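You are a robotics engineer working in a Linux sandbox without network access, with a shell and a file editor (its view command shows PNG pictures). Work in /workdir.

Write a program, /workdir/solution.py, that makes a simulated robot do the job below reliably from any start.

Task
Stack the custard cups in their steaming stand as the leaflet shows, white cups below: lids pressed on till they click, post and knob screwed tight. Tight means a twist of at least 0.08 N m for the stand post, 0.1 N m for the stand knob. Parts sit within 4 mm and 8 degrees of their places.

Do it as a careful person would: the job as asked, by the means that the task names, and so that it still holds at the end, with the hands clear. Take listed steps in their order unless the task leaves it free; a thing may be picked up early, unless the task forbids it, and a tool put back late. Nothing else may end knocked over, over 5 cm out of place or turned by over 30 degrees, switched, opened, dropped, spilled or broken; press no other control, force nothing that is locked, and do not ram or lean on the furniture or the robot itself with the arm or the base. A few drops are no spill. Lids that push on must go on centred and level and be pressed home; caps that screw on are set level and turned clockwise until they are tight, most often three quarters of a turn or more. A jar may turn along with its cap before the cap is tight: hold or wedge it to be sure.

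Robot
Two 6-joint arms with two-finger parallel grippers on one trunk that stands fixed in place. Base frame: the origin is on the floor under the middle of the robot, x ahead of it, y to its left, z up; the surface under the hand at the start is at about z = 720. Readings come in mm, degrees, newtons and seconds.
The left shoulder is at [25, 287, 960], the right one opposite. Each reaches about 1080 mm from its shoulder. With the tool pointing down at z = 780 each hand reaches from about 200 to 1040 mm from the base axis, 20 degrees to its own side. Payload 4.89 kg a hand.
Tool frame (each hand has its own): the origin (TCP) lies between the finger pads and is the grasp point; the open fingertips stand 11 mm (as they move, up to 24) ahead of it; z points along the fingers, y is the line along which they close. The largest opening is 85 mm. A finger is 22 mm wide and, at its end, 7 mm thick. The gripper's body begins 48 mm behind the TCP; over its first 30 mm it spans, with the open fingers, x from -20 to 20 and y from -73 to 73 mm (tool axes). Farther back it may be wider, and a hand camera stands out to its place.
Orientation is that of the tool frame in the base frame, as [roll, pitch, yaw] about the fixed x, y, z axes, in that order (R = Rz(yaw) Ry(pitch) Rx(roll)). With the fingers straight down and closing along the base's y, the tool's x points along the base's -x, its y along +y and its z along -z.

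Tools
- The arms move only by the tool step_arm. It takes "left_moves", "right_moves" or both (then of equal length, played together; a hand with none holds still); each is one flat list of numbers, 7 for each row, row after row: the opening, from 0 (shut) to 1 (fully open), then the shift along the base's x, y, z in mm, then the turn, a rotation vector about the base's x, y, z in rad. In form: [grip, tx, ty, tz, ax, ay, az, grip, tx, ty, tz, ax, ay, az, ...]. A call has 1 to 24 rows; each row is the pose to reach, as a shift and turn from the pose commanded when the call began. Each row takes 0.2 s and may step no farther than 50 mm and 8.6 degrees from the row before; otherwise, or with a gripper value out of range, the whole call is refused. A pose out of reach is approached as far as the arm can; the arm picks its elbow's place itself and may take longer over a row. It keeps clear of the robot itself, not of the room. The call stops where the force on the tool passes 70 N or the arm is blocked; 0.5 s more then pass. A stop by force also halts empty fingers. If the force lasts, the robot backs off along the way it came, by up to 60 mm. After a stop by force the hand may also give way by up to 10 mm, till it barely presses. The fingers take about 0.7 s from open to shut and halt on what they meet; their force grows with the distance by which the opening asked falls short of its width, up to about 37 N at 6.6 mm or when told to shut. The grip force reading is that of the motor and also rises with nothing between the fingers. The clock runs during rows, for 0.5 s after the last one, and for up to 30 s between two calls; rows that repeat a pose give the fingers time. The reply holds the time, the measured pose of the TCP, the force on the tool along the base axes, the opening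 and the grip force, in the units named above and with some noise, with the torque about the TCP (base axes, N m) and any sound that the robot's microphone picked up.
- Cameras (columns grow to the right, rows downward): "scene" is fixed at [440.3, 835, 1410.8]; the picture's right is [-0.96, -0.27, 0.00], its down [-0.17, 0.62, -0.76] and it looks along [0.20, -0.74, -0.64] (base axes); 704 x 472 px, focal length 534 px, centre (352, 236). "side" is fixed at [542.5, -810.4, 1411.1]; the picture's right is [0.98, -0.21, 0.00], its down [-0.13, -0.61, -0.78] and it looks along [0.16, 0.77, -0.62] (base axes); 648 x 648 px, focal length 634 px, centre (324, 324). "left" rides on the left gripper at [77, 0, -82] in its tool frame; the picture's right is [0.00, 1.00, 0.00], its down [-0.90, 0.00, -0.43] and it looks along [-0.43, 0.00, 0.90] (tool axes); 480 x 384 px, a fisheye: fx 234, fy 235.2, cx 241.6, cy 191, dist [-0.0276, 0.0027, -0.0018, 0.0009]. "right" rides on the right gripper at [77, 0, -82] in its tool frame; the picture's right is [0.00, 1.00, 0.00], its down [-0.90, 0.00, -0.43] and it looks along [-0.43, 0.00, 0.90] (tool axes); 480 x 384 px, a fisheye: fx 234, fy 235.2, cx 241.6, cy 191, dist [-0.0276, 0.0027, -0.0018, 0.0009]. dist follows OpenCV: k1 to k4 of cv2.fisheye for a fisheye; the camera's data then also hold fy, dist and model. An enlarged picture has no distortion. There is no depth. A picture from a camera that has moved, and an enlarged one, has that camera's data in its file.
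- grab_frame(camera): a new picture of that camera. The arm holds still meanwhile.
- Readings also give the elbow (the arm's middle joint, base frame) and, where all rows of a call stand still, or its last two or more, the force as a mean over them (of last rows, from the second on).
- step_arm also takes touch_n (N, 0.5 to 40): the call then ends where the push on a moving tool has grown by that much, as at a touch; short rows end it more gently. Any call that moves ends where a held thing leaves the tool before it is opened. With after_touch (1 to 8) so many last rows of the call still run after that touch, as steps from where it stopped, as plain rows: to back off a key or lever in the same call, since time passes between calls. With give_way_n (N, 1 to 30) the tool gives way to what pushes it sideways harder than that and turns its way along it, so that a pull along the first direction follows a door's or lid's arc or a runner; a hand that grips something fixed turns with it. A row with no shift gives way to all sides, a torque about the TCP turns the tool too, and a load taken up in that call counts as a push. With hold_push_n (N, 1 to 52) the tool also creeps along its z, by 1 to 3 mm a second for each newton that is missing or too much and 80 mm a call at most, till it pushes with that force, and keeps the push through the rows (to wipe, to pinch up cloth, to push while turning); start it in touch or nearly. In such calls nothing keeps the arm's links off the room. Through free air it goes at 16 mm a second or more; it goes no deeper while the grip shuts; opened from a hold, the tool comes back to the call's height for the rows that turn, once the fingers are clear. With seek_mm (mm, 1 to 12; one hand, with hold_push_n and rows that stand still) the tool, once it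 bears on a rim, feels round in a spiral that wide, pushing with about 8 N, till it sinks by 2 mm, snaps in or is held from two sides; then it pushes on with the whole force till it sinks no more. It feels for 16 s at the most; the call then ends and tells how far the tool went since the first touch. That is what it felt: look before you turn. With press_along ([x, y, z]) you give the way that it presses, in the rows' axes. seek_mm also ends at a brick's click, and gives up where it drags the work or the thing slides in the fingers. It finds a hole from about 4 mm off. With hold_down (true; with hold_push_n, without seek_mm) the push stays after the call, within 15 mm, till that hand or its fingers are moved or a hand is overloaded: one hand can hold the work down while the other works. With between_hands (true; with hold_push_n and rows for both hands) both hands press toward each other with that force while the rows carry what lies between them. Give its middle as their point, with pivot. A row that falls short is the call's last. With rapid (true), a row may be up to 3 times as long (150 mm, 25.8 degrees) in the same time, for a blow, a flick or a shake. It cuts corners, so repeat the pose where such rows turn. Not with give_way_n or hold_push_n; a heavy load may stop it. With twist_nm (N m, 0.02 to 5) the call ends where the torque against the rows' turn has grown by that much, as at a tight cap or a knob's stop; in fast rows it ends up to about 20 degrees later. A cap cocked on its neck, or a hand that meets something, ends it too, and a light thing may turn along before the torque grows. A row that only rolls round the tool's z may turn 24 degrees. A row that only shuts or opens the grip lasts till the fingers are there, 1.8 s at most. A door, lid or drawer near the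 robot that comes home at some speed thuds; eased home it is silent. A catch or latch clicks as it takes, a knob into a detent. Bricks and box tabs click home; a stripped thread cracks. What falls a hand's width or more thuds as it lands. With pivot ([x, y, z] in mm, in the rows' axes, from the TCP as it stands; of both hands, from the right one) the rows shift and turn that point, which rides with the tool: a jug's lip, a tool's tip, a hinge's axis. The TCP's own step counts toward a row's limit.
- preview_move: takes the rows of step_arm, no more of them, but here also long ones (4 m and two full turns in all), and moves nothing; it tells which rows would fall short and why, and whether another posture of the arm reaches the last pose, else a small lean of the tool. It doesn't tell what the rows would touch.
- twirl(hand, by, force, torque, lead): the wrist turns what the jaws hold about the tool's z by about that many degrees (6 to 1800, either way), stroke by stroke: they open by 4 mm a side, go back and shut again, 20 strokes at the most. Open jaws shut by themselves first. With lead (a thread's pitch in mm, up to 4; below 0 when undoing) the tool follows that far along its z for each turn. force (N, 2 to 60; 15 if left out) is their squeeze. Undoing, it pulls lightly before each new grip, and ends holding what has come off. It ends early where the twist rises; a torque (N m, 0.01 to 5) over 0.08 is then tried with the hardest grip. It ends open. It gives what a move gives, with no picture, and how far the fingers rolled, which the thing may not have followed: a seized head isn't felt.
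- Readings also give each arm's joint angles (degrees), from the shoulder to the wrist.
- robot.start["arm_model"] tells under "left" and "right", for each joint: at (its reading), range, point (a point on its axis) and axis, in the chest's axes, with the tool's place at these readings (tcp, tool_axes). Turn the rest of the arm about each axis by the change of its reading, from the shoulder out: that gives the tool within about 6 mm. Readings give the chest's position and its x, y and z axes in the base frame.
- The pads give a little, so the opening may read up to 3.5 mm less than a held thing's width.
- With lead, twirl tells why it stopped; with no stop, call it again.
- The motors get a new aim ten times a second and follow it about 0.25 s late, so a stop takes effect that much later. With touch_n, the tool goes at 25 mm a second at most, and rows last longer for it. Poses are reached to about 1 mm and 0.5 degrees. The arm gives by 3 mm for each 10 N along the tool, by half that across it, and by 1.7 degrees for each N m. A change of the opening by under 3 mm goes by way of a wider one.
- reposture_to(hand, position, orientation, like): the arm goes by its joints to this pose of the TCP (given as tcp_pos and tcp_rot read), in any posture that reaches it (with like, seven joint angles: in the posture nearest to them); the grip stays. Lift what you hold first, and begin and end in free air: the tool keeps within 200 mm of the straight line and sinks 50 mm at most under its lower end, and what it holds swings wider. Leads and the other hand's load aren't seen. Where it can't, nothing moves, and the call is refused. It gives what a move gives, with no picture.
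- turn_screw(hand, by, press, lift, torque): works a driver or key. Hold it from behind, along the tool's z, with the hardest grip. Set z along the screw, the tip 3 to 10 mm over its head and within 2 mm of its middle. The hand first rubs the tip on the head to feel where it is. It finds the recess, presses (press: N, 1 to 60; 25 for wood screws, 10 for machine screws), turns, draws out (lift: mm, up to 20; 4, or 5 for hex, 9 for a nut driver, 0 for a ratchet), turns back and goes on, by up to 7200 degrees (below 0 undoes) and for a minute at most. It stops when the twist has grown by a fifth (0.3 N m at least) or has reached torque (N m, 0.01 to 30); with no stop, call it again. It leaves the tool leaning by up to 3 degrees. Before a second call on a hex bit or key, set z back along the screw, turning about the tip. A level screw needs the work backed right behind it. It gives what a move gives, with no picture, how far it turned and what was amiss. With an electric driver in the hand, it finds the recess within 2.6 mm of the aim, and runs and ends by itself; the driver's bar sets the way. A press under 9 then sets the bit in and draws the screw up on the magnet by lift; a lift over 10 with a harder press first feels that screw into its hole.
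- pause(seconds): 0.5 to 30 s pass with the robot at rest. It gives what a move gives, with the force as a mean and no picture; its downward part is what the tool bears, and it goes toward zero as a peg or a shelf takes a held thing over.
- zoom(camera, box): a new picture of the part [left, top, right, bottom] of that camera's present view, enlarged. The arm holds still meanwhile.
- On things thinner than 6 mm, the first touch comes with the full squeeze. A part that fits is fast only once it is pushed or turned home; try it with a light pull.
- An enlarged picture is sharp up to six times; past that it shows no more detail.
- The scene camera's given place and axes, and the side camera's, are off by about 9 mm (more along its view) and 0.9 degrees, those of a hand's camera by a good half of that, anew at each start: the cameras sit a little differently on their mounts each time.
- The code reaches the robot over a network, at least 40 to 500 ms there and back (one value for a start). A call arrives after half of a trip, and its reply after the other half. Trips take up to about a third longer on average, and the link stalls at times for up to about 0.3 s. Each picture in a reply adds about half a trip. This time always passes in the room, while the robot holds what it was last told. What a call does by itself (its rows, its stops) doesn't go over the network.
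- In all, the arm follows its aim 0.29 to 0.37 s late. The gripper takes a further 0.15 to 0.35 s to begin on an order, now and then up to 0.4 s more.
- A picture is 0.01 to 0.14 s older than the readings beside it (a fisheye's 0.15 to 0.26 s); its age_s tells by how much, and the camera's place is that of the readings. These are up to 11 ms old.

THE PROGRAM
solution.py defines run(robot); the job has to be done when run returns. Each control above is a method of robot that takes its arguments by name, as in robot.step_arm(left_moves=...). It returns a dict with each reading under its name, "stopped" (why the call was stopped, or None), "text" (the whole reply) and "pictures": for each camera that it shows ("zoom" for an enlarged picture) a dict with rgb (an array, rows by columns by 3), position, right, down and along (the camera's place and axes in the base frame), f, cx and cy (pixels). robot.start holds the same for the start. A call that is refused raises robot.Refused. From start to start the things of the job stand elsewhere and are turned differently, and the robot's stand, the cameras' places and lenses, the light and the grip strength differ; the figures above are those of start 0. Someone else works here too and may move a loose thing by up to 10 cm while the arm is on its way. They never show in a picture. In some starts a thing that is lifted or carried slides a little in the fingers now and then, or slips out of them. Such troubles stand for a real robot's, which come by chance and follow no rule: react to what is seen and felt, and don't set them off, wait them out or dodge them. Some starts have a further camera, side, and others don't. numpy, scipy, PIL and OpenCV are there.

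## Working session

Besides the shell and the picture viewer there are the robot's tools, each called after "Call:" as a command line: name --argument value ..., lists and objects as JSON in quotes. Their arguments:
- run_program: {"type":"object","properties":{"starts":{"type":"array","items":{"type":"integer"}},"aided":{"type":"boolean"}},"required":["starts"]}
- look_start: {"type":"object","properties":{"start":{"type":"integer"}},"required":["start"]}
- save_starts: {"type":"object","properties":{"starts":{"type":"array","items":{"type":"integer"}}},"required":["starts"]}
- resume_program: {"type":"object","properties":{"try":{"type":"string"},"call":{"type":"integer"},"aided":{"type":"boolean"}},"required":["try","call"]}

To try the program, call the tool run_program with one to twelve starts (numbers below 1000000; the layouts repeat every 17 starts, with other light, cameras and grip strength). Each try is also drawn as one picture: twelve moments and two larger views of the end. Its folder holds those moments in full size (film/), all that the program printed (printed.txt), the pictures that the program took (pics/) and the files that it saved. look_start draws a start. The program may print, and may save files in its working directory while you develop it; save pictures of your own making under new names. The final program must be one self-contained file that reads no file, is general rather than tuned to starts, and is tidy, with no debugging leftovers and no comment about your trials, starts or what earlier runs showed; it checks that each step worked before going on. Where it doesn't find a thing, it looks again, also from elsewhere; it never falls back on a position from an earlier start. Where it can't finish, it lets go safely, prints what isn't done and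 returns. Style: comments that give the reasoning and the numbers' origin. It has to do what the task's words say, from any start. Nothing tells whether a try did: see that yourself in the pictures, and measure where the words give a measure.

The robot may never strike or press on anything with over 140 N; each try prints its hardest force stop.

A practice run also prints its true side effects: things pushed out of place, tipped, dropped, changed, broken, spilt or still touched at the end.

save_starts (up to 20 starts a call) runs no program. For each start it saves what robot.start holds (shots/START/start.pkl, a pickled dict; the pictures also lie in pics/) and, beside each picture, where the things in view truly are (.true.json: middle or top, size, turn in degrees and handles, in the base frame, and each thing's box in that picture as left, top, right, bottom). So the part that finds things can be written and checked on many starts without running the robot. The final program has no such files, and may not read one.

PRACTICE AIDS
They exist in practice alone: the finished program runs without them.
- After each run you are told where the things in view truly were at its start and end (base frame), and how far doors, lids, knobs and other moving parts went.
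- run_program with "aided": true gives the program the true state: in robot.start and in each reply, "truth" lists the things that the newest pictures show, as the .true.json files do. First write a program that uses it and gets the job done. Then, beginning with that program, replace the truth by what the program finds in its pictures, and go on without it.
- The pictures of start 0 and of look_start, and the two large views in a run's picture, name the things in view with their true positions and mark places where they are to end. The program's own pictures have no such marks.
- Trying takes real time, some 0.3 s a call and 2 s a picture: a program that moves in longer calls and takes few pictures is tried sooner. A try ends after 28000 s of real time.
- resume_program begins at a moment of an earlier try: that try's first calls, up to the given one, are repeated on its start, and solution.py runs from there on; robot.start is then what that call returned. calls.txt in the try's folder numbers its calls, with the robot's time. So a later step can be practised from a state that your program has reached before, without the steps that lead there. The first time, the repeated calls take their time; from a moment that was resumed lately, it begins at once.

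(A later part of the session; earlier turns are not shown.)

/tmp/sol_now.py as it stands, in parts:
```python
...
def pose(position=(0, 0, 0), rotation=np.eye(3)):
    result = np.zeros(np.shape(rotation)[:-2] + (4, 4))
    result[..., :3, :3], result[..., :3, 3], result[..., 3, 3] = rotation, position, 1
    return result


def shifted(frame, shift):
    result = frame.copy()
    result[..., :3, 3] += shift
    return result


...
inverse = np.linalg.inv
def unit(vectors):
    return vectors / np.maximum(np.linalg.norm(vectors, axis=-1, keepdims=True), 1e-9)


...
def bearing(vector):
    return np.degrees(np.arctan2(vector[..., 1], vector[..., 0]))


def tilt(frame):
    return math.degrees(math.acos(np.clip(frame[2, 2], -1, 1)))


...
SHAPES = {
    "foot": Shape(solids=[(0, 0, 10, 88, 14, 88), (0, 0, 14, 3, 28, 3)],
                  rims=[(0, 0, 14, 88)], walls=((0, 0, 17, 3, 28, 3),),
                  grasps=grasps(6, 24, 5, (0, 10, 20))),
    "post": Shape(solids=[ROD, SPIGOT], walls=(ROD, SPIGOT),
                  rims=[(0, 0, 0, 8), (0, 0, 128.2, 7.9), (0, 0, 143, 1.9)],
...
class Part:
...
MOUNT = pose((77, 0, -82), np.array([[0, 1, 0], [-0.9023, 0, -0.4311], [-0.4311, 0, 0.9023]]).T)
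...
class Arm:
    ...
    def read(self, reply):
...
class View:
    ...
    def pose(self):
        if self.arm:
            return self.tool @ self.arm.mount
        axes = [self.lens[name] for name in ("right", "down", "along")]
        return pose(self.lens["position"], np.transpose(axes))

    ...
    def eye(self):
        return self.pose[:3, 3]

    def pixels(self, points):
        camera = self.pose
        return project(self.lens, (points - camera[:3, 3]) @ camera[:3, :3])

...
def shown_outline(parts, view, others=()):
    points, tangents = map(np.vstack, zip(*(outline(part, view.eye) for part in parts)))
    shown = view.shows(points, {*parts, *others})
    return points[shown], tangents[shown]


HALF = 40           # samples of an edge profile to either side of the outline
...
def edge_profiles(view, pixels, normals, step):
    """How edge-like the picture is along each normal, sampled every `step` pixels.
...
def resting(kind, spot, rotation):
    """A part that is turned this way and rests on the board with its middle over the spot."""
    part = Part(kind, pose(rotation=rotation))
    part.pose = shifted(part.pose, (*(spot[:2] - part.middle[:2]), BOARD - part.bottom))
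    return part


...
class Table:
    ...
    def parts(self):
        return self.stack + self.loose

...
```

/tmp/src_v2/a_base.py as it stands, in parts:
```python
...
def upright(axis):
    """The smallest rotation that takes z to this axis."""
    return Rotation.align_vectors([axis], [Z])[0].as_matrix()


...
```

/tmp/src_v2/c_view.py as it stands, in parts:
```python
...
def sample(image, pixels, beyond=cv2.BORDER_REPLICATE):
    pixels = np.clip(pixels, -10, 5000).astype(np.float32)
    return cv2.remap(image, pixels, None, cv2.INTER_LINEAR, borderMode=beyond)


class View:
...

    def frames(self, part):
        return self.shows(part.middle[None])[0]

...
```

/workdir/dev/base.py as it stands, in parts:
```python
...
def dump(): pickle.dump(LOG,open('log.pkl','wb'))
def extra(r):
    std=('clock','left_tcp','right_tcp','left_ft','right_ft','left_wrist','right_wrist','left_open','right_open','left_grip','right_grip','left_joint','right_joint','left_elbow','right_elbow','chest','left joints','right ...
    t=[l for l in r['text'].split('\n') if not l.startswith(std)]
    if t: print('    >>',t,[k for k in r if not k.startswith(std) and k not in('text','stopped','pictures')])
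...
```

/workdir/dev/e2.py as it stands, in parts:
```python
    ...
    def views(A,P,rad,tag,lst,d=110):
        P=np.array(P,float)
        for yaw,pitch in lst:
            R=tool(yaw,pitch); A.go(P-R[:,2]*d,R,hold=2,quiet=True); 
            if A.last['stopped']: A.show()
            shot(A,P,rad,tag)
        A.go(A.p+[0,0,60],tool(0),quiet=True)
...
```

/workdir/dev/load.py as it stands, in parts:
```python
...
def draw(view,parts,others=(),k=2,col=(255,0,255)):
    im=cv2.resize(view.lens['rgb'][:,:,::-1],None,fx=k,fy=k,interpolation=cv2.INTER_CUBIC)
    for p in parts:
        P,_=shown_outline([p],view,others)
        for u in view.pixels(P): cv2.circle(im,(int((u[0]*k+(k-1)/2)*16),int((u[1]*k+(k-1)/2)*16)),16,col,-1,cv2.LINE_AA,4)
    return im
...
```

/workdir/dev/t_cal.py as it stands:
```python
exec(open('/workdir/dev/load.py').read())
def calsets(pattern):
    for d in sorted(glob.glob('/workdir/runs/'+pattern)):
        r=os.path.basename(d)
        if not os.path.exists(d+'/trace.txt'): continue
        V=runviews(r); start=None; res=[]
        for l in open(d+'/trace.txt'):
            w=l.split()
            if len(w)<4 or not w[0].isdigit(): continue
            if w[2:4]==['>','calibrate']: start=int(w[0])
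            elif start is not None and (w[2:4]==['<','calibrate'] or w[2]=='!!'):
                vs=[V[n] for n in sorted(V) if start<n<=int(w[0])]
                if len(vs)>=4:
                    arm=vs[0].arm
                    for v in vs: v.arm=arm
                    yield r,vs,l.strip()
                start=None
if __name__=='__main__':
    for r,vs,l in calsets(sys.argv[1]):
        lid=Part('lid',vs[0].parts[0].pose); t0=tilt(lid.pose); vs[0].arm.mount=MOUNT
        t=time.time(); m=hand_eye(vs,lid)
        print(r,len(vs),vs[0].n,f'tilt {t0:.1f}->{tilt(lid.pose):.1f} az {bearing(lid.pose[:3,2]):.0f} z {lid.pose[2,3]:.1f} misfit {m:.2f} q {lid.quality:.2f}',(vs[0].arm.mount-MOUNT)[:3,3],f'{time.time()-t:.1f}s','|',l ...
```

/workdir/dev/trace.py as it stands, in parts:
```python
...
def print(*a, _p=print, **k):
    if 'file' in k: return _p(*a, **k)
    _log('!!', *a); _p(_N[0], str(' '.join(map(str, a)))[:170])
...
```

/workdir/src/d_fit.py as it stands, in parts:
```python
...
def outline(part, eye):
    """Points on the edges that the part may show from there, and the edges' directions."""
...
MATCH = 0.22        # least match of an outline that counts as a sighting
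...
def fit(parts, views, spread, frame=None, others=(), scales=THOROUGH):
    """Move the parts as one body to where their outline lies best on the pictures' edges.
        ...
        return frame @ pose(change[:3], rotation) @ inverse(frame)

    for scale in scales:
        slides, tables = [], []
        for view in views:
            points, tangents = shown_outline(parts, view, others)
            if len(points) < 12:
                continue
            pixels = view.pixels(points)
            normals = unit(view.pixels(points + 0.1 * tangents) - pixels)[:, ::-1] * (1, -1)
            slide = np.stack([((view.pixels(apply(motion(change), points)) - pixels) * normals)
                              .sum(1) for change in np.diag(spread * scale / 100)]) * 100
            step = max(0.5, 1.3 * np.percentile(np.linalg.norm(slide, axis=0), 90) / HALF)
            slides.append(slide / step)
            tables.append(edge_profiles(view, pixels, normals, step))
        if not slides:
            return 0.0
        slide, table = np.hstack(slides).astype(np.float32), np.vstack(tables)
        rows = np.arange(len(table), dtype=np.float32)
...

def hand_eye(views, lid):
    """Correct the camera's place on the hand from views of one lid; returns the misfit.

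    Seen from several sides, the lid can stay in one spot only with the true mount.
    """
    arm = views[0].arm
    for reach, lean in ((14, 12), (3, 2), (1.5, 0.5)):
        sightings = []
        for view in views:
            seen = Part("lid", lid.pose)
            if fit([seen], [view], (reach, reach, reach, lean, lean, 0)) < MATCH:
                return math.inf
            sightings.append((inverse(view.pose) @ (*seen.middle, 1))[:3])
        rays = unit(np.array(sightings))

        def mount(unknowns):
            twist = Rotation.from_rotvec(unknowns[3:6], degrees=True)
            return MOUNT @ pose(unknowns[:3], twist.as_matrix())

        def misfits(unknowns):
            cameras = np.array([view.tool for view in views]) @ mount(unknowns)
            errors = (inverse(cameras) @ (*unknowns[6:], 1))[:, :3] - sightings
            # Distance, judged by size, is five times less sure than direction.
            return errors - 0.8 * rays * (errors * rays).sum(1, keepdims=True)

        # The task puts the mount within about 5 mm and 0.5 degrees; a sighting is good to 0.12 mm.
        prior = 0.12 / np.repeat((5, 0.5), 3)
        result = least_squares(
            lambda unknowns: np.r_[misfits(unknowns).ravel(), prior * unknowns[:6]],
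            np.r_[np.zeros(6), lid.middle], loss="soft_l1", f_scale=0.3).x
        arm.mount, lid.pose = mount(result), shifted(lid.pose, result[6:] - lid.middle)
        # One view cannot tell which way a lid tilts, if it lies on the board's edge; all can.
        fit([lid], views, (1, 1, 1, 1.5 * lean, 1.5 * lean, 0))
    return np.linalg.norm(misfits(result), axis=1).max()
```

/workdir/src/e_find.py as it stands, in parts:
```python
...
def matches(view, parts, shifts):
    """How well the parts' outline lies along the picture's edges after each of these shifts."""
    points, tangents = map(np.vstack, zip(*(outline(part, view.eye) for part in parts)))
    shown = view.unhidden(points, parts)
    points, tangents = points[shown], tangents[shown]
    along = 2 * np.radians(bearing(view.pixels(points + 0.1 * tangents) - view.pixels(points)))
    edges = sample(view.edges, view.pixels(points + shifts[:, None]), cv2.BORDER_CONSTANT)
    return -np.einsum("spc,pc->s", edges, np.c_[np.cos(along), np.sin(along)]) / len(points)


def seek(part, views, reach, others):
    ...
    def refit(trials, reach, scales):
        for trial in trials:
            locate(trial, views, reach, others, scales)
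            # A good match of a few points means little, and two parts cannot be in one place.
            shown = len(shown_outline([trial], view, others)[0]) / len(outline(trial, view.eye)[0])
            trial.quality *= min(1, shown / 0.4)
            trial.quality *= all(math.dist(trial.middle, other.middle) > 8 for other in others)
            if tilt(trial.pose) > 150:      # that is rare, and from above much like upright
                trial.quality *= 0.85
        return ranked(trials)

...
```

```bash
cd /workdir; cp -r src /tmp/src_v3; python - <<'EOF'
import re
s=open('src/d_fit.py').read()
i=s.index('def hand_eye')
new='''def hand_eye(views, lid):
    """Correct the camera's place on the hand from views of one lid; returns the misfit.

    Seen from several sides, the lid can stay in one spot only with the true mount.
    """
    def sighted(guess, reach, lean):
        """The lid as each view by itself shows it."""
        seen = [Part("lid", guess.pose) for _ in views]
        for part, view in zip(seen, views):
            fit([part], [view], (reach, reach, reach, lean, lean, 0))
        return seen

    def mount(unknowns):
        twist = Rotation.from_rotvec(unknowns[3:6], degrees=True)
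        return MOUNT @ pose(unknowns[:3], twist.as_matrix())

    def misfits(unknowns):
        cameras = np.array([view.tool for view in views]) @ mount(unknowns)
        errors, rays = (inverse(cameras) @ (*unknowns[6:], 1))[:, :3] - sightings, unit(sightings)
        # Distance, judged by size, is five times less sure than direction.
        return errors - 0.8 * rays * (errors * rays).sum(1, keepdims=True)

    # One view can mistake the way a lid tilts on the board's edge, so what each one makes of
    # it is tried on all the others.
    guesses = [resting("lid", lid.middle, np.eye(3)), *sighted(lid, 14, 18)]
    seen = max((sighted(guess, 14, 2) for guess in guesses),
               key=lambda seen: sum(part.quality for part in seen))
    lid.pose = max(seen, key=lambda part: part.quality).pose
    # The task puts the mount within about 5 mm and 0.5 degrees; a sighting is good to 0.12 mm.
    prior = 0.12 / np.repeat((5, 0.5), 3)
    for lean in (3, 1):
        sightings = np.array([(inverse(view.pose) @ (*part.middle, 1))[:3]
                              for part, view in zip(seen, views)])
        result = least_squares(
            lambda unknowns: np.r_[misfits(unknowns).ravel(), prior * unknowns[:6]],
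            np.r_[np.zeros(6), lid.middle], loss="soft_l1", f_scale=0.3).x
        views[0].arm.mount, lid.pose = mount(result), shifted(lid.pose, result[6:] - lid.middle)
        fit([lid], views, (1, 1, 1, lean, lean, 0))
        seen = sighted(lid, 2, 0.5)
    return np.linalg.norm(misfits(result), axis=1).max() if lid.quality > MATCH else math.inf
'''
open('src/d_fit.py','w').write(s[:i]+new)
EOF
python dev/t_cal.py '01[456]*'; ls runs/014_start37 | head; ls runs/014_start37/pics | wc -l
```

```text
015_start34 6 13 tilt 3.6->0.4 az -117 z 728.2 misfit 0.26 q 0.41 [-3.55  6.17  2.96] 2.1s | 24   65.0 < calibrate [-3.5  6.2  3.1]
015_start34 6 29 tilt 0.6->0.2 az 5 z 728.5 misfit 0.12 q 0.38 [ 4.29 -0.93 -3.58] 2.1s | 40   97.3 < calibrate [ 4.2 -0.9 -3.6]
015_start37 6 13 tilt 1.6->0.3 az -120 z 728.7 misfit 0.12 q 0.39 [ 0.73 -3.51 -6.95] 1.7s | 24   63.8 < calibrate [ 0.7 -3.5 -6.9]
015_start37 6 28 tilt 5.9->0.2 az 83 z 728.4 misfit 0.17 q 0.41 [ 0.63 -3.34 -9.89] 1.9s | 39   95.2 < calibrate [  5.2  -2.4 -10.1]
015_start38 6 13 tilt 2.2->0.5 az 27 z 728.5 misfit 0.12 q 0.42 [ 0.94 -1.22 -6.5 ] 2.1s | 24   68.0 < calibrate [ 1.  -1.2 -6.5]
015_start38 6 28 tilt 0.8->0.3 az 164 z 728.5 misfit 0.36 q 0.40 [ 2.89  2.88 -6.85] 2.2s | 39  101.8 < calibrate [ 2.9  2.8 -7. ]
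015_start40 6 14 tilt 2.0->0.3 az -130 z 728.4 misfit 0.18 q 0.41 [-3.08 -0.53  5.39] 2.0s | 25   71.8 < calibrate [-3.1 -0.5  5.4]
015_start40 6 30 tilt 2.1->15.8 az 178 z 728.3 misfit 0.25 q 0.40 [ 1.36 -1.2  -7.88] 1.9s | 41  108.9 < calibrate [ 3.8 -1.6 -7.1]
015_start44 6 13 tilt 3.8->0.3 az -35 z 728.5 misfit 0.17 q 0.40 [ 7.16 -1.87 -9.75] 2.3s | 24   70.2 < calibrate [ 7.2 -1.9 -9.8]
015_start44 6 29 tilt 1.8->0.5 az -13 z 728.6 misfit 0.11 q 0.43 [-4.47 -4.01  0.66] 2.1s | 40  109.0 < calibrate [-4.6 -4.   0.6]
015_start48 6 13 tilt 0.4->13.9 az -175 z 726.9 misfit 0.19 q 0.42 [ 3.57 -5.5  -2.98] 1.9s | 24   65.7 < calibrate [ 3.5 -5.5 -3.1]
015_start48 6 29 tilt 3.1->0.5 az -3 z 728.3 misfit 0.17 q 0.39 [-1.96 -6.09 10.96] 1.8s | 40   99.2 < calibrate [-2.  -6.1 11.1]
015_start53 6 13 tilt 3.2->0.6 az -115 z 728.7 misfit 0.11 q 0.41 [-3.88 -0.   -6.23] 1.9s | 24   67.1 < calibrate [-3.9  0.  -6.2]
015_start53 6 28 tilt 0.8->0.3 az -37 z 728.0 misfit 0.14 q 0.41 [ 3.   -2.6   6.87] 2.0s | 39   99.4 < calibrate [ 3.  -2.5  6.9]
016_start1 6 13 tilt 1.5->0.4 az -102 z 728.5 misfit 0.23 q 0.38 [ 2.77  5.35 -2.37] 1.9s | 24   68.4 < calibrate [ 2.7  5.4 -2.2]
016_start1 6 29 tilt 1.0->0.4 az -9 z 728.8 misfit 0.20 q 0.41 [0.14 1.32 6.77] 1.8s | 40  103.0 < calibrate [0.1 1.4 6.8]
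016_start12 6 13 tilt 0.6->13.1 az -176 z 726.8 misfit 0.22 q 0.39 [-4.73 -0.07 12.38] 2.0s | the yellow lid did not stay where it was seen
016_start12 6 40 tilt 0.2->0.5 az -59 z 728.8 misfit 0.18 q 0.40 [-4.81  0.26 11.73] 2.0s | 51  145.8 < calibrate [-4.9  0.3 11.7]
016_start12 6 56 tilt 6.1->15.9 az 177 z 728.1 misfit 0.27 q 0.39 [-7.59  0.62  3.98] 1.9s | : the teal lid did not stay where it was seen
016_start12 6 84 tilt 0.3->0.4 az 9 z 728.4 misfit 0.30 q 0.39 [-7.25  0.51  4.35] 2.0s | 95  259.9 < calibrate [-7.3  0.4  4.3]
016_start17 6 13 tilt 3.8->0.4 az -82 z 728.5 misfit 0.13 q 0.42 [-1.64  0.58 -1.37] 1.9s | 24   68.6 < calibrate [-1.7  0.6 -1.3]
016_start17 6 28 tilt 1.2->0.2 az -18 z 728.3 misfit 0.15 q 0.41 [0.27 0.43 6.09] 2.1s | 39  102.9 < calibrate [0.2 0.4 6.1]
016_start5 6 13 tilt 0.8->0.8 az -109 z 728.7 misfit 0.20 q 0.40 [10.53 -0.74 -8.33] 1.9s | 24   67.0 < calibrate [10.6 -0.7 -8.2]
016_start5 6 28 tilt 0.5->0.5 az -17 z 728.2 misfit 0.23 q 0.43 [2.02 6.63 9.92] 1.9s | 39   98.4 < calibrate [2.  6.6 9.9]
calls.txt
film.png
printed.txt
solution.py
state_0039.pkl
state_0056.pkl
state_0068.pkl
trace.txt
v0013.jpg
v0013.pkl
0ls: cannot access 'runs/014_start37/pics': No such file or directory
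```

```bash
cd /workdir; cat dev/t_even.py dev/t_even2.py; ls -la /tmp/even*.pkl; grep -n "INJECT\|!!\|seek\|> hunt" runs/016_start17/trace.txt | grep -v "seek [12] \(20\|4\) " | cut -c1-200 | head -80
```

```text
exec(open('/workdir/dev/load.py').read())
from multiprocessing import Pool
import re
def job(a):
    r,n,kind,reach,tag=a; v=runviews(r)[n]; p=v.parts[0]; others=list(v.others)
    if kind!=p.kind:
        if tag=='wrong': others.append(p)
        p=Part(kind,pose((*p.middle[:2],BOARD)))
    s=seek(p,[v],reach,others)
    return r,n,kind,tag,s.pose,s.quality
A=[]
for r in [os.path.basename(x) for x in sorted(glob.glob('runs/01[56]*'))]:
    seen={}
    for l in open(f'runs/{r}/trace.txt'):
        m=re.search(r'seek 1 (\d+) (\w+)@',l)
        if m:
            n=int(l.split()[0]); k=m[2]; reach=int(m[1])
            if reach==60:
                A.append((r,n,k,60,'hunt'))
                if k not in('cup','knob'): A.append((r,n,'cup',60,'wrong'))
                if k!='knob' and n%2: A.append((r,n,'knob',60,'wrong'))
            elif k in('cup','knob','post') or n%3==0: A.append((r,n,k,20,'close'))
print(len(A),flush=True)
R=Pool(2).map(job,A,1); pickle.dump(R,open('/tmp/even.pkl','wb'))
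exec(open('/workdir/dev/load.py').read())
from functools import lru_cache
R=pickle.load(open('/tmp/even.pkl','rb')); RV=lru_cache(2)(runviews)
def sectors(p,v,others,n=6):
    P,Tn=shown_outline([p],v,others)
    if len(P)<12: return np.zeros(n)
    px=v.pixels(P); normals=unit(v.pixels(P+0.1*Tn)-px)[:,::-1]*(1,-1)
    resp=edge_profiles(v,px,normals,0.5)[:,HALF-2:HALF+3].max(1)
    ang=bearing(px-v.pixels(p.middle[None]))%360//(360/n)
    return np.array([resp[ang==i].mean() if (ang==i).sum()>1 else np.nan for i in range(n)])
out=[]
for r,n,k,tag,P,q in R:
    v=RV(r)[n]; others=list(v.others)+(v.parts[:1] if tag=='wrong' else []); p=Part(k,P)
    s=sectors(p,v,others,8); s=np.sort(s[~np.isnan(s)])
    im=draw(v,[p],others,1) if q>.2 else None
    out.append((r,n,k,tag,q,s[:max(1,len(s)//2)].mean(),s[0],tilt(P),None if im is None else cv2.resize(im,(200,200),interpolation=cv2.INTER_AREA)))
    for key in('lab','rgb'): v.__dict__.pop(key,None)
pickle.dump(out,open('/tmp/even2.pkl','wb'))
for tag in('close','hunt','wrong'):
  for k in SHAPES:
    X=np.array([x[4:7] for x in out if x[2]==k and x[3]==tag and x[4]>.2])
    if len(X): print(tag,k,len(X),'q',np.percentile(X[:,0],[0,10,50,90,100]),'half',np.percentile(X[:,1],[0,10,50,90,100]))
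L=sorted([x for x in out if x[4]>.2 and 0.07<x[5]<.27],key=lambda x:x[5]); print(len(L)); L=L[:48]; ims=[]
for x in L:
    im=x[-1].copy(); cv2.putText(im,f'{x[3][0]} {x[2]} q{x[4]:.2f} h{x[5]:.2f}',(2,14),0,0.5,(0,0,255),2); ims.append(im)
while len(ims)%8: ims.append(ims[0]*0)
cv2.imwrite('/tmp/m.jpg',np.vstack([np.hstack(ims[i:i+8]) for i in range(0,len(ims),8)]))
-rw-r--r-- 1 agent agent    85691 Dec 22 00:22 /tmp/even.pkl
-rw-r--r-- 1 agent agent 38564701 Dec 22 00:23 /tmp/even2.pkl
97:  54  145.9 INJECT post 0.6 post@[840.4 -61.8 790.3]t0.1y13.6q0.32
100:  56  150.3 !! Setback with 1 parts stacked: the post slipped out of the fingers
105:  58  154.2 > hunt post@[840.4 -61.7 790.4]t0.0y13.6q0.32
107:  60  157.4       seek 1 60 post@[841.2 -61.9 727.3]t0.2y-0.0q0.34 d [  0.7  -0.  -63.1]
172:  96  333.9 INJECT tier 0.85 tier@[831.4 -63.7 910.5]t0.4y-68.0q0.34
175:  98  338.4 !! Setback with 2 parts stacked: the tier slipped out of the fingers
180: 100  342.3 > hunt tier@[831.4 -63.7 910.4]t0.4y-68.0q0.34
184: 104  354.0       seek 1 60 tier@[833.3 -65.  750.4]t10.8y-67.9q0.25 d [  -0.2    3.3 -160.5]
189: 109  378.7       seek 1 60 tier@[851.1  29.1 744.8]t8.8y40.7q0.19 d [ 22.9 -19.7   0.3]
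196: 120  412.7       seek 1 60 tier@[835.2 -64.1 742.2]t6.7y-65.7q0.14 d [-60.  -11.8  14.1]
198: 122  426.9       seek 1 60 tier@[838.5 -64.9 745.2]t13.8y-72.7q0.21 d [61.1 -4.8 16.4]
200: 124  440.5       seek 1 60 tier@[751.5 -92.7 738.8]t5.1y42.2q0.12 d [ 24.3 -58.4  10.7]
203: 127  462.0       seek 1 60 tier@[906.2 259.  728.1]t2.3y25.9q0.05 d [3.7 2.1 0.1]
205: 129  475.9       seek 1 60 tier@[851.5  26.7 743.5]t8.6y43.6q0.17 d [-31.1 -22.5  15.1]
207: 131  489.2       seek 1 60 tier@[826.3  55.3 751.4]t4.7y-12.1q0.18 d [ 20.  -38.7  23.3]
209: 133  503.1       seek 1 60 tier@[810.1 -20.2 747.2]t7.3y-4.4q0.16 d [  1.8 -27.9  19. ]
211: 135  520.5       seek 1 60 tier@[611.4 572.9 731.6]t6.8y-63.2q0.05 d [ 52.4 -33.8   3.4]
214: 138  539.9       seek 1 60 tier@[ 869.2 -554.6  729.8]t6.9y-62.8q0.07 d [42.2 -1.   1.6]
216: 140  555.0       seek 1 60 tier@[ 584.1 -554.2  739.4]t7.3y-0.4q0.08 d [-20.   -2.6  11.2]
223: 143  573.9 !! Setback with 2 parts stacked: the tier is not where it was seen
228: 145  582.3 > hunt tier@[833.3 -65.  750.4]t10.8y-67.9q0.25
230: 147  585.1       seek 1 60 tier@[830.9 -65.5 761.6]t12.1y-67.6q0.26 d [-1.2  0.6 11.1]
235: 152  613.6       seek 1 60 tier@[826.9  54.2 748.2]t2.6y-98.5q0.19 d [-4.6  1.7  4.1]
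242: 163  649.1       seek 1 60 tier@[886.7 -71.1 742.4]t7.0y-6.8q0.13 d [ -9.9 -18.3  14.2]
244: 165  663.4       seek 1 60 tier@[837.6 -65.  749.3]t13.4y-66.3q0.21 d [61.5 -4.  20.6]
246: 167  676.7       seek 1 60 tier@[745.  -21.  742.3]t10.1y-43.4q0.15 d [14.3 15.  13.9]
249: 170  698.0       seek 1 60 tier@[928.  204.8 737.6]t7.1y-1.7q0.07 d [ 23.  -52.7   9.3]
251: 172  713.0       seek 1 60 tier@[851.5  27.  744.1]t8.5y43.9q0.17 d [-31.6 -22.7  15.8]
253: 174  726.6       seek 1 60 tier@[818.6  58.8 754.2]t6.0y-31.6q0.17 d [ 10.7 -38.2  26. ]
255: 176  740.0       seek 1 60 tier@[809.7 -20.4 747.3]t7.2y-4.3q0.16 d [  1.4 -28.1  19.1]
257: 178  755.0       seek 1 60 tier@[846.6 159.9 733.2]t8.5y-76.7q0.10 d [-49.4 -40.5   4.9]
260: 181  775.9       seek 1 60 tier@[ 869.2 -554.9  729.2]t6.2y-64.0q0.07 d [41.7 -1.3  1.1]
262: 183  794.4       seek 1 60 tier@[ 582.7 -554.4  730.7]t8.4y-0.1q0.08 d [-18.5  -3.5   2.4]
419: 264  999.0 INJECT yellow lid 0.0 yellow lid@[586.9 134.1 765.6]t0.0y0.0q0.44
422: 266 1003.4 !! Setback with 6 parts stacked: the yellow lid slipped out of the fingers
427: 268 1007.3 > hunt yellow lid@[586.9 134.1 765.6]t0.0y0.0q0.44
429: 270 1010.3       seek 1 60 lid@[586.4 133.9 727.4]t1.1y0.0q0.43 d [ -0.5  -0.1 -38.3]
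604: 360 1231.6 INJECT brown cup 0.3 brown cup@[692.8 -78.6 797.7]t0.7y4.3q0.36
607: 362 1236.1 !! Setback with 10 parts stacked: the brown cup slipped out of the fingers
612: 364 1239.9 > hunt brown cup@[692.7 -79.  797.8]t0.3y4.3q0.36
617: 369 1254.3       seek 1 60 cup@[728.5 -48.3 752.1]t58.7y-16.3q0.18 d [ 45.8  45.1 -55.6]
626: 382 1288.8       seek 1 60 cup@[703.5   1.5 771.9]t177.8y-0.0q0.26 d [22.2  7.9  3. ]
631: 387 1304.0       seek 1 60 cup@[607.   76.3 757.3]t105.9y178.7q0.24 d [ 13.3 -59.3   3.2]
636: 392 1319.3       seek 1 60 cup@[ 908.3 -160.6  749.4]t53.5y-0.0q0.25 d [38.8  1.7 13.1]
641: 397 1336.6       seek 1 60 cup@[908.7 207.5 748.1]t58.5y-0.1q0.29 d [ 24.2 -50.1  10.3]
643: 399 1342.1       seek 1 60 cup@[854.9  94.  843.1]t169.0y-0.2q0.25 d [-21.4  41.9   2.3]
645: 401 1346.3       seek 1 60 cup@[834.9 115.9 804.2]t24.2y2.3q0.27 d [34.  12.5  2.3]
647: 403 1350.6       seek 1 60 cup@[861.4  22.7 825.3]t60.5y-2.4q0.24 d [39.1  8.4 14.7]
649: 405 1356.5       seek 1 60 cup@[706.4   1.2 765.2]t178.4y-0.0q0.26 d [ 1.9 -0.5 -3.8]
651: 407 1362.5       seek 1 60 cup@[597.  441.9 747.9]t83.1y-1.6q0.29 d [-0.4 -5.7  1.9]
654: 410 1373.1       seek 1 60 cup@[ 587.1 -329.4  742.1]t84.8y-1.1q0.32 d [-37.3  -7.8  -4.6]
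733: 451 1462.3 !! Setback with 12 parts stacked: the brown cup is not where it was seen
738: 453 1467.2 > hunt brown cup@[ 584.3 -328.4  738.9]t80.9y-1.3q0.32
740: 455 1472.8       seek 1 60 cup@[ 584.7 -329.6  743.2]t86.4y-1.2q0.33 d [ 0.5 -1.5  2.4]
756: 463 1495.8 !! Setback with 12 parts stacked: the brown cup is not where it was seen
761: 465 1500.7 > hunt brown cup@[ 581.9 -328.   742.1]t81.9y-1.3q0.33
763: 467 1506.3       seek 1 60 cup@[ 584.9 -329.5  742.3]t86.2y-1.2q0.33 d [ 3.1 -1.6 -1.4]
769: 469 1513.6 !! Setback with 12 parts stacked: the brown cup is not where it was seen
774: 471 1518.3 > hunt brown cup@[ 584.9 -329.5  742.3]t86.2y-1.2q0.33
776: 473 1523.7       seek 1 60 cup@[ 582.6 -329.1  754. ]t86.7y-1.0q0.33 d [-2.3  0.4 11.6]
821: 495 1603.6 !! Setback with 12 parts stacked: the brown cup could not be picked up
826: 497 1608.4 > hunt brown cup@[ 579.6 -328.3  751. ]t84.8y-0.9q0.33
828: 499 1611.2       seek 1 60 cup@[ 585.2 -329.9  741.8]t86.5y-1.1q0.33 d [ 5.6 -1.6 -9.8]
875: 523 1690.6 !! Setback with 12 parts stacked: the brown cup could not be picked up
876: 523 1690.6 !! Not done: stack the brown cup, stack the teal lid, stack the teal lid, stack the teal lid, stack the cover, stack the knob
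881: 526 1699.7 !! stacked 12 cpu 465
```

```bash
cd /workdir; cat > /tmp/m1.py <<'EOF'
import pickle,cv2,numpy as np
out=pickle.load(open('/tmp/even2.pkl','rb'))
L=sorted([x for x in out if x[4]>.2 and x[3]!='close' and x[5]>.17 and x[2] in('cup','knob')],key=lambda x:-x[5]); print(len(L)); L=L[::max(1,len(L)//48)][:48]; ims=[]
for x in L:
    im=x[-1].copy(); cv2.putText(im,f'{x[3][0]} {x[2]} q{x[4]:.2f} h{x[5]:.2f}',(2,14),0,0.5,(0,0,255),2); cv2.putText(im,f't{x[7]:.0f}',(2,30),0,0.5,(0,0,255),2); ims.append(im)
while len(ims)%8: ims.append(ims[0]*0)
cv2.imwrite('/tmp/m.jpg',np.vstack([np.hstack(ims[i:i+8]) for i in range(0,len(ims),8)]))
EOF
python /tmp/m1.py
```

```text
86
```

View /tmp/m.jpg

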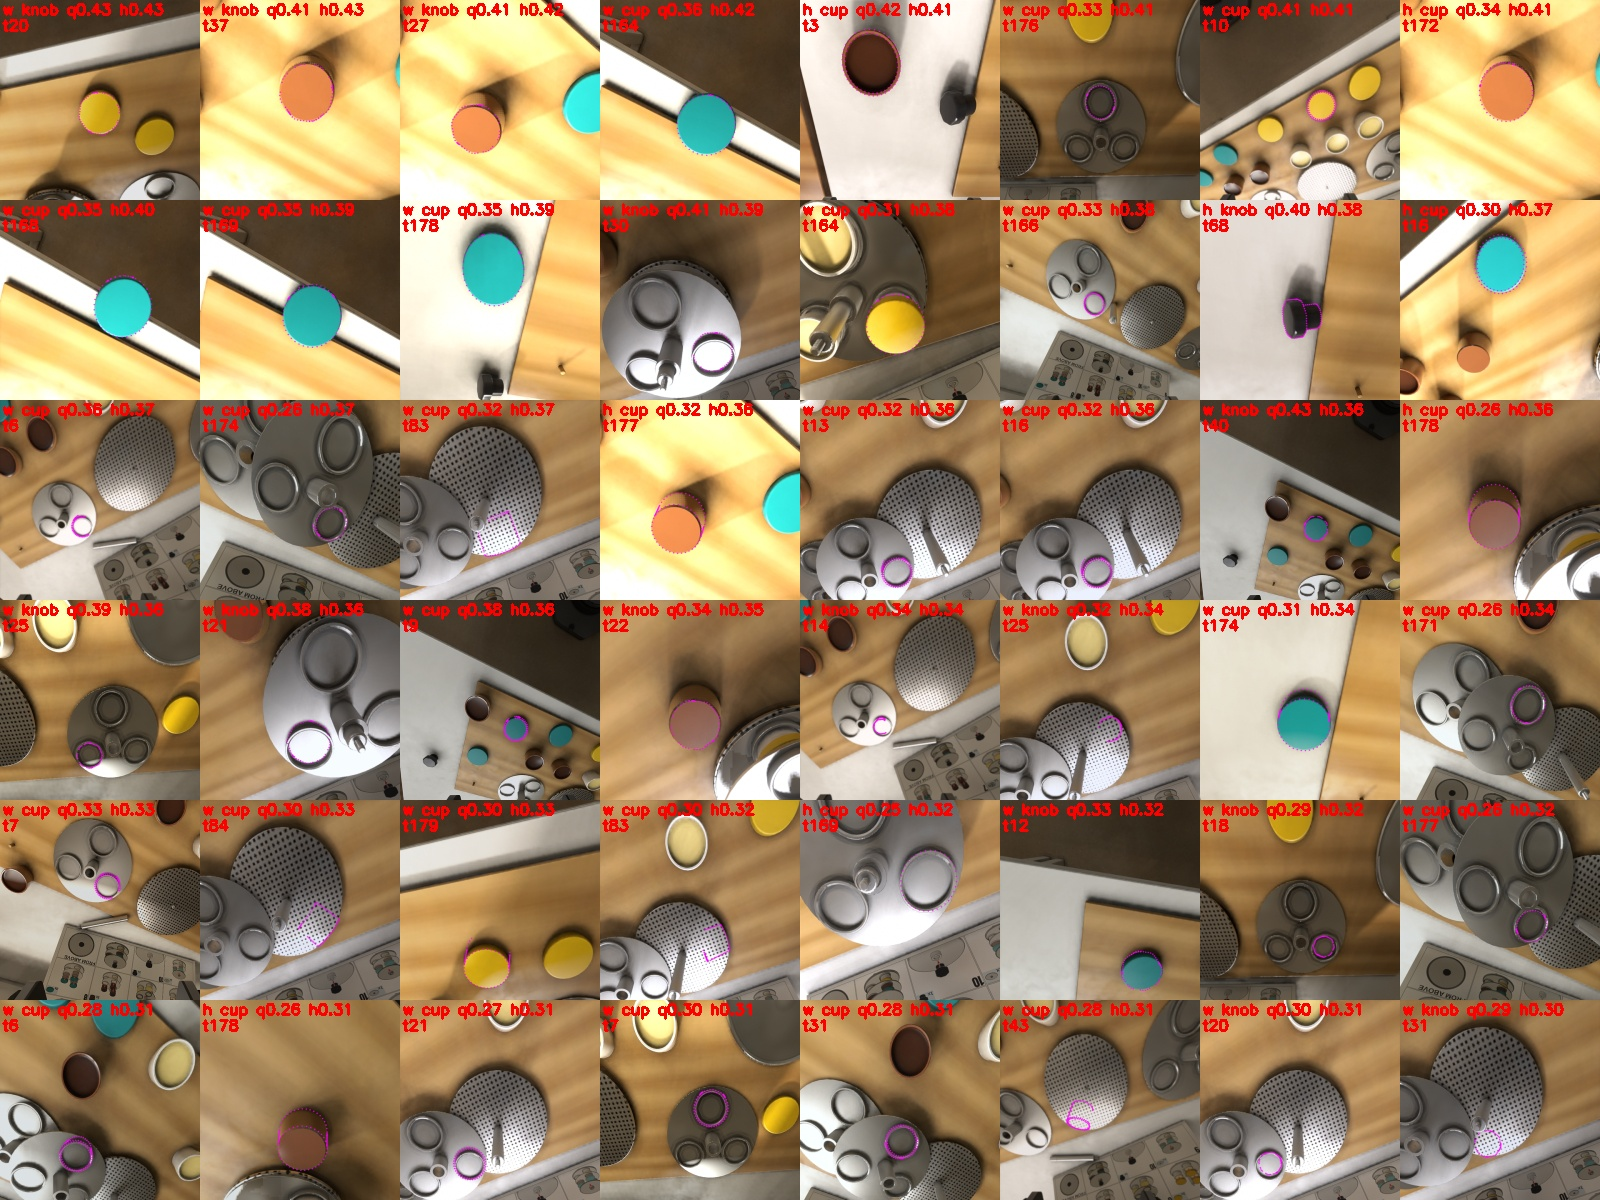

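```bash
cd /workdir; cat > dev/t_even3.py <<'EOF'
exec(open('/workdir/dev/load.py').read())
from functools import lru_cache
R=pickle.load(open('/tmp/even.pkl','rb')); RV=lru_cache(2)(runviews)
def credit(part,view,others,tol):
    points,tangents=shown_outline([part],view,others)
    if len(points)<12: return 0
    px=view.pixels(points); normals=unit(view.pixels(points+0.1*tangents)-px)[:,::-1]*(1,-1)
    resp=edge_profiles(view,px,normals,0.5)[:,HALF-2:HALF+3].max(1)
    theirs=unit(shown_outline(others,view)[0]-view.eye)
    if len(theirs): resp*=np.linalg.norm(np.cross((points-view.eye)[:,None],theirs),axis=2).min(1)>tol
    sec=bearing(px-view.pixels(part.middle))//45
    m=sorted(resp[sec==s].mean() for s in set(sec))
    return np.mean(m[:max(1,len(m)//2)])
out=[]
for r,n,k,tag,P,q in R:
    if q<.2: continue
    v=RV(r)[n]; others=list(v.others); p=Part(k,P)
    if tag=='wrong': others+=v.parts[:1]
    c=[credit(p,v,others,t) for t in (0,2.5,3.5)]
    im=draw(v,[p],others,1)
    out.append((r,n,k,tag,q,*c,tilt(P),cv2.resize(im,(200,200),interpolation=cv2.INTER_AREA)))
    for key in('lab','rgb'): v.__dict__.pop(key,None)
pickle.dump(out,open('/tmp/even3.pkl','wb'))
for tag in('close','hunt','wrong'):
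  for k in SHAPES:
    X=np.array([x[4:8] for x in out if x[2]==k and x[3]==tag])
    if len(X): print(tag,k,len(X),*[np.percentile(X[:,i],[0,10,50,90,100]) for i in range(4)])
L=sorted([x for x in out if x[3]!='close' and x[7]>.12 and x[2] in('cup','knob')],key=lambda x:-x[7]); print(len(L)); L=L[::max(1,len(L)//40)][:40]
L+=sorted([x for x in out if x[3]=='close'],key=lambda x:x[7])[:8]; ims=[]
for x in L:
    im=x[-1].copy(); cv2.putText(im,f'{x[3][0]} {x[2]} q{x[4]:.2f} h{x[7]:.2f}',(2,14),0,0.5,(0,0,255),2); cv2.putText(im,f't{x[8]:.0f}',(2,30),0,0.5,(0,0,255),2); ims.append(im)
while len(ims)%8: ims.append(ims[0]*0)
cv2.imwrite('/tmp/m.jpg',np.vstack([np.hstack(ims[i:i+8]) for i in range(0,len(ims),8)]))
EOF
python dev/t_even3.py
```

```text
close foot 1 [0.4 0.4 0.4 0.4 0.4] [0.39 0.39 0.39 0.39 0.39] [0.39 0.39 0.39 0.39 0.39] [0.39 0.39 0.39 0.39 0.39]
close post 13 [0.35 0.36 0.39 0.42 0.46] [0.26 0.28 0.36 0.42 0.45] [0.2  0.26 0.35 0.4  0.45] [0.13 0.26 0.35 0.4  0.45]
close tier 10 [0.26 0.31 0.33 0.35 0.36] [0.32 0.36 0.38 0.4  0.4 ] [0.3  0.32 0.38 0.4  0.4 ] [0.26 0.31 0.38 0.4  0.4 ]
close cup 86 [0.22 0.23 0.36 0.38 0.4 ] [0.05 0.06 0.34 0.38 0.39] [0.05 0.06 0.34 0.38 0.39] [0.05 0.06 0.34 0.38 0.39]
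close lid 20 [0.39 0.39 0.41 0.44 0.44] [0.33 0.35 0.38 0.42 0.43] [0.33 0.35 0.38 0.42 0.43] [0.33 0.35 0.38 0.42 0.43]
close cover 4 [0.35 0.35 0.36 0.4  0.41] [0.34 0.35 0.36 0.4  0.42] [0.34 0.35 0.36 0.4  0.42] [0.34 0.35 0.36 0.4  0.42]
close knob 16 [0.24 0.36 0.39 0.41 0.43] [0.14 0.33 0.37 0.42 0.43] [0.14 0.33 0.37 0.42 0.43] [0.14 0.33 0.37 0.42 0.43]
hunt post 16 [0.2  0.23 0.32 0.34 0.36] [0.11 0.2  0.32 0.38 0.41] [0.07 0.1  0.31 0.38 0.41] [0.01 0.07 0.3  0.38 0.41]
hunt tier 7 [0.21 0.21 0.26 0.32 0.33] [0.24 0.25 0.34 0.36 0.37] [0.18 0.2  0.23 0.36 0.37] [0.17 0.18 0.2  0.36 0.37]
hunt cup 20 [0.21 0.24 0.29 0.33 0.42] [0.04 0.05 0.15 0.38 0.41] [0.   0.   0.07 0.37 0.41] [-0.    0.    0.07  0.37  0.41]
hunt lid 14 [0.24 0.26 0.43 0.44 0.45] [0.12 0.16 0.39 0.43 0.44] [0.   0.   0.24 0.43 0.44] [-0.    0.    0.21  0.43  0.44]
hunt knob 1 [0.4 0.4 0.4 0.4 0.4] [0.38 0.38 0.38 0.38 0.38] [0.38 0.38 0.38 0.38 0.38] [0.38 0.38 0.38 0.38 0.38]
wrong cup 69 [0.21 0.25 0.29 0.35 0.41] [0.03 0.05 0.24 0.38 0.42] [-0.    0.    0.06  0.23  0.33] [-0.    0.    0.05  0.18  0.33]
wrong knob 44 [0.2  0.22 0.29 0.4  0.43] [0.02 0.09 0.26 0.36 0.43] [0.   0.   0.08 0.22 0.37] [0.   0.   0.05 0.18 0.34]
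35
```

View /tmp/m.jpg

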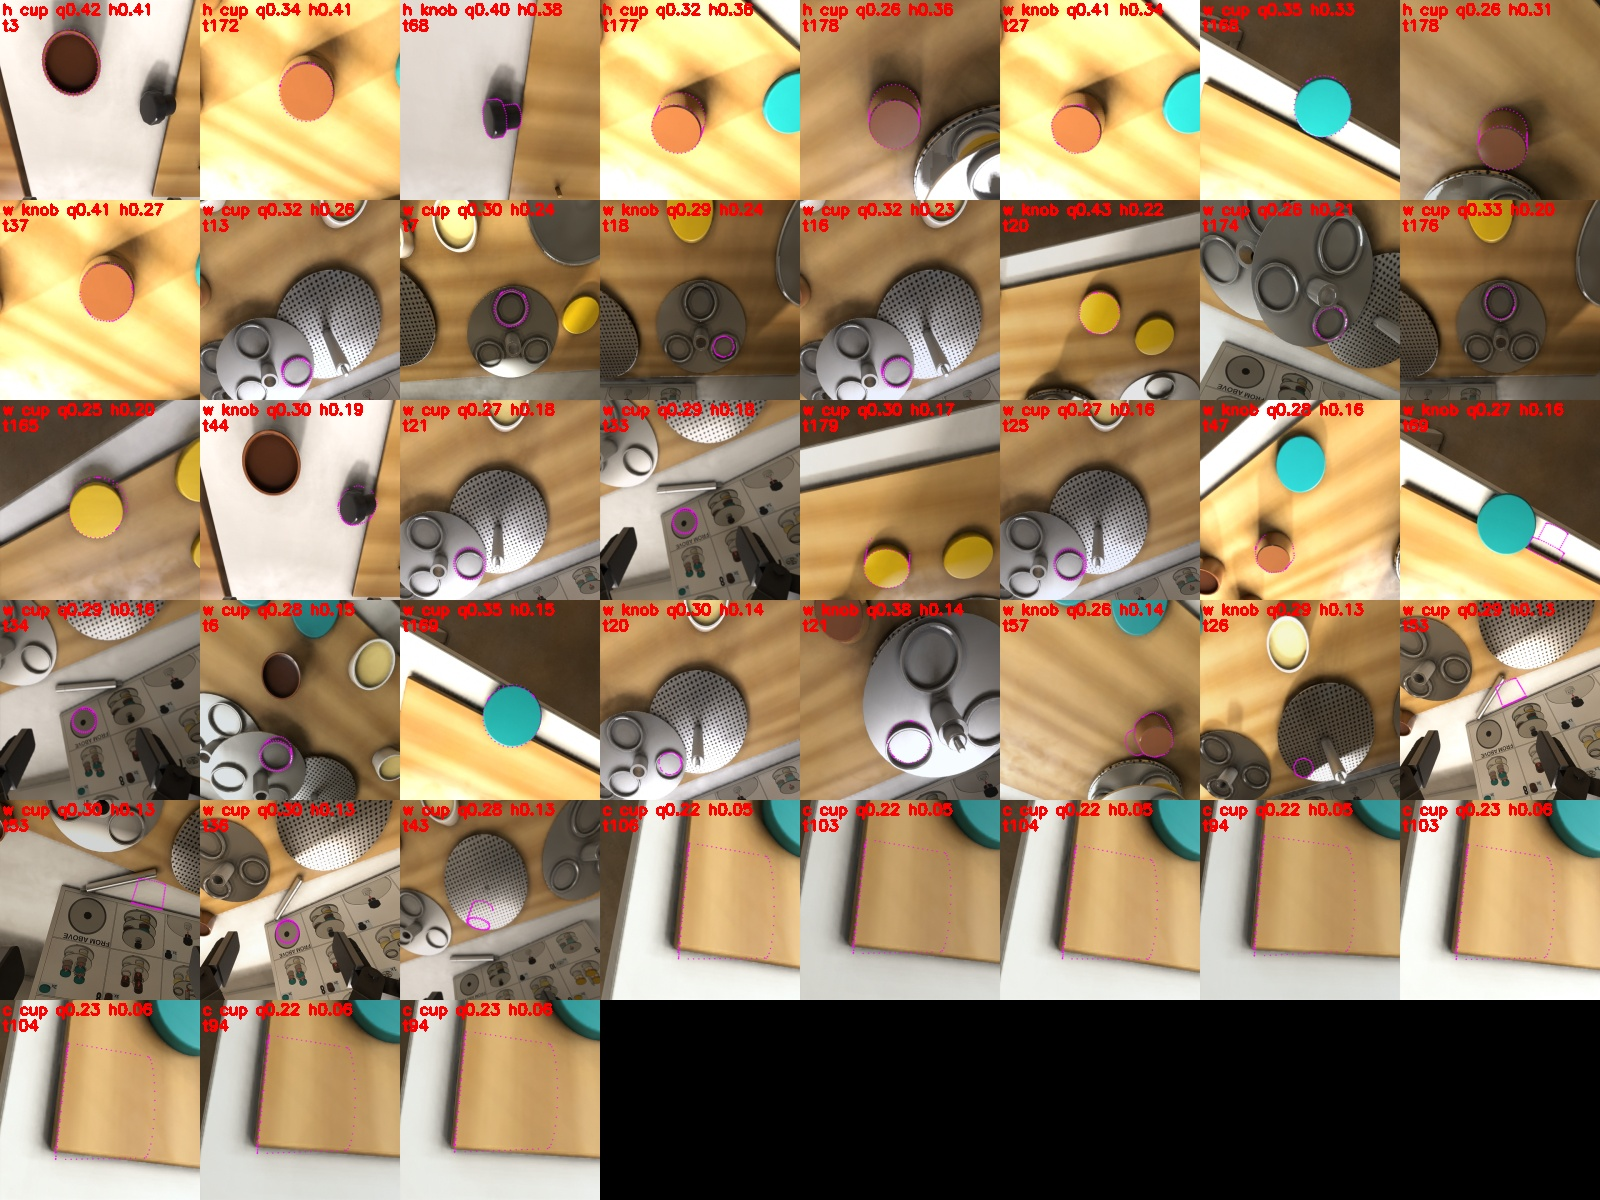

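```bash
cd /workdir; python - <<'EOF'
def rep(f,a,b):
    s=open(f).read(); assert s.count(a)==1,(f,a,s.count(a)); open(f,'w').write(s.replace(a,b))
rep('src/c_view.py','''    def frames(self, part):''','''    def normals(self, points, tangents):
        """Directions in the picture across the edges that run through these points."""
        return unit(self.pixels(points + 0.1 * tangents) - self.pixels(points))[:, ::-1] * (1, -1)

    def frames(self, part):''')
rep('src/d_fit.py','''            pixels = view.pixels(points)
            normals = unit(view.pixels(points + 0.1 * tangents) - pixels)[:, ::-1] * (1, -1)
''','''            pixels, normals = view.pixels(points), view.normals(points, tangents)
''')
rep('src/e_find.py','''    along = 2 * np.radians(bearing(view.pixels(points + 0.1 * tangents) - view.pixels(points)))
    edges = sample(view.edges, view.pixels(points + shifts[:, None]), cv2.BORDER_CONSTANT)
    return -np.einsum("spc,pc->s", edges, np.c_[np.cos(along), np.sin(along)]) / len(points)
''','''    doubled = 2 * np.radians(bearing(view.normals(points, tangents)))
    edges = sample(view.edges, view.pixels(points + shifts[:, None]), cv2.BORDER_CONSTANT)
    return np.einsum("spc,pc->s", edges, np.c_[np.cos(doubled), np.sin(doubled)]) / len(points)


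def credibility(part, view, others):
    """The match of a fitted part, weighed against the ways in which a wrong guess can match.

    A corner of the board fits only some sides of an outline, so its worse half counts extra.
    A lid or a tier's ring may fit all of it, so edges within 3.5 mm of known ones don't count.
    """
    points, tangents = shown_outline([part], view, others)
    if len(points) < 12 or any(math.dist(part.middle, other.middle) < 8 for other in others):
        return 0.0
    pixels = view.pixels(points)
    match = edge_profiles(view, pixels, view.normals(points, tangents), 0.5)
    known = unit(shown_outline(others, view)[0] - view.eye)
    gaps = np.linalg.norm(np.cross((points - view.eye)[:, None], known), axis=2)
    match = match[:, HALF - 2:HALF + 3].max(1) * (gaps > 3.5).all(1)
    octants = bearing(pixels - view.pixels(part.middle)) // 45
    sides = sorted(match[octants == octant].mean() for octant in set(octants))
    quality = (part.quality + np.mean(sides[:max(1, len(sides) // 2)])) / 2
    # A good match of a few points means little.  Upside down is rare, and looks much like upright.
    shown = len(points) / len(outline(part, view.eye)[0])
    return quality * min(1, shown / 0.4) * (0.85 if tilt(part.pose) > 150 else 1)
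''')
rep('src/e_find.py','''            # A good match of a few points means little, and two parts cannot be in one place.
            shown = len(shown_outline([trial], view, others)[0]) / len(outline(trial, view.eye)[0])
            trial.quality *= min(1, shown / 0.4)
            trial.quality *= all(math.dist(trial.middle, other.middle) > 8 for other in others)
            if tilt(trial.pose) > 150:      # that is rare, and from above much like upright
                trial.quality *= 0.85
''','''            trial.quality = credibility(trial, view, others)
''')
EOF
cp /tmp/even.pkl /tmp/even_old.pkl; timeout 570 python dev/t_even.py; ls -la /tmp/even.pkl
```

```text
362
-rw-r--r-- 1 agent agent 85691 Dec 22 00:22 /tmp/even.pkl
```

```bash
cd /workdir; pkill -f t_even.py; sed -i "s/A.append((r,n,k,20,'close'))/A.append((r,n,k,20,'close')) if r.startswith('016') or n%2 else 0/" dev/t_even.py; nohup python dev/t_even.py > /tmp/even.log 2>&1 &
sleep 1; grep -h "^ *[0-9]* *[0-9.]* !!" runs/01[0-5]*/trace.txt | grep -v stacked\ 18 | cut -c14-120 | sed 's/with [0-9]* parts stacked//' | sort | uniq -c | sort -rn | head -30
```

```text
     15 ! Setback : the tier cannot be set down as it is held
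      6 ! Setback : the left arm was stopped: it fell short of its goal
      5 ! Setback : the teal lid did not stay where it was seen
      4 ! Setback : the tier is not in the fingers as it was
      4 ! Not done: stack the tier, stack the white cup, stack the white cup, stack the white cup, stack the yellow
      2 ! Setback : the tier is not where it was seen
      1 ! stacked 8 cpu 124
      1 ! stacked 2 cpu 82
      1 ! stacked 2 cpu 81
      1 ! stacked 2 cpu 73
      1 ! stacked 2 cpu 110
      1 ! Setback : the yellow lid does not sit in its place
      1 ! Setback : the white cup does not sit in its place
      1 ! Setback : the knob is not where it was seen
      1 ! Setback : the fingers met something on their way round the teal lid
      1 ! Setback : the fingers did not close on the knob
      1 ! Setback : the brown cup slipped out of the fingers
      1 ! Setback : the brown cup is not where it was seen
      1 ! Not done: press home the yellow lid, stack the yellow lid, stack the tier, stack the brown cup, stack the
```

```bash
cd /workdir; sleep 560; cat /tmp/even.log; ls -la /tmp/even.pkl
```

```text
313
-rw-r--r-- 1 agent agent 76023 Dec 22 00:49 /tmp/even.pkl
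```

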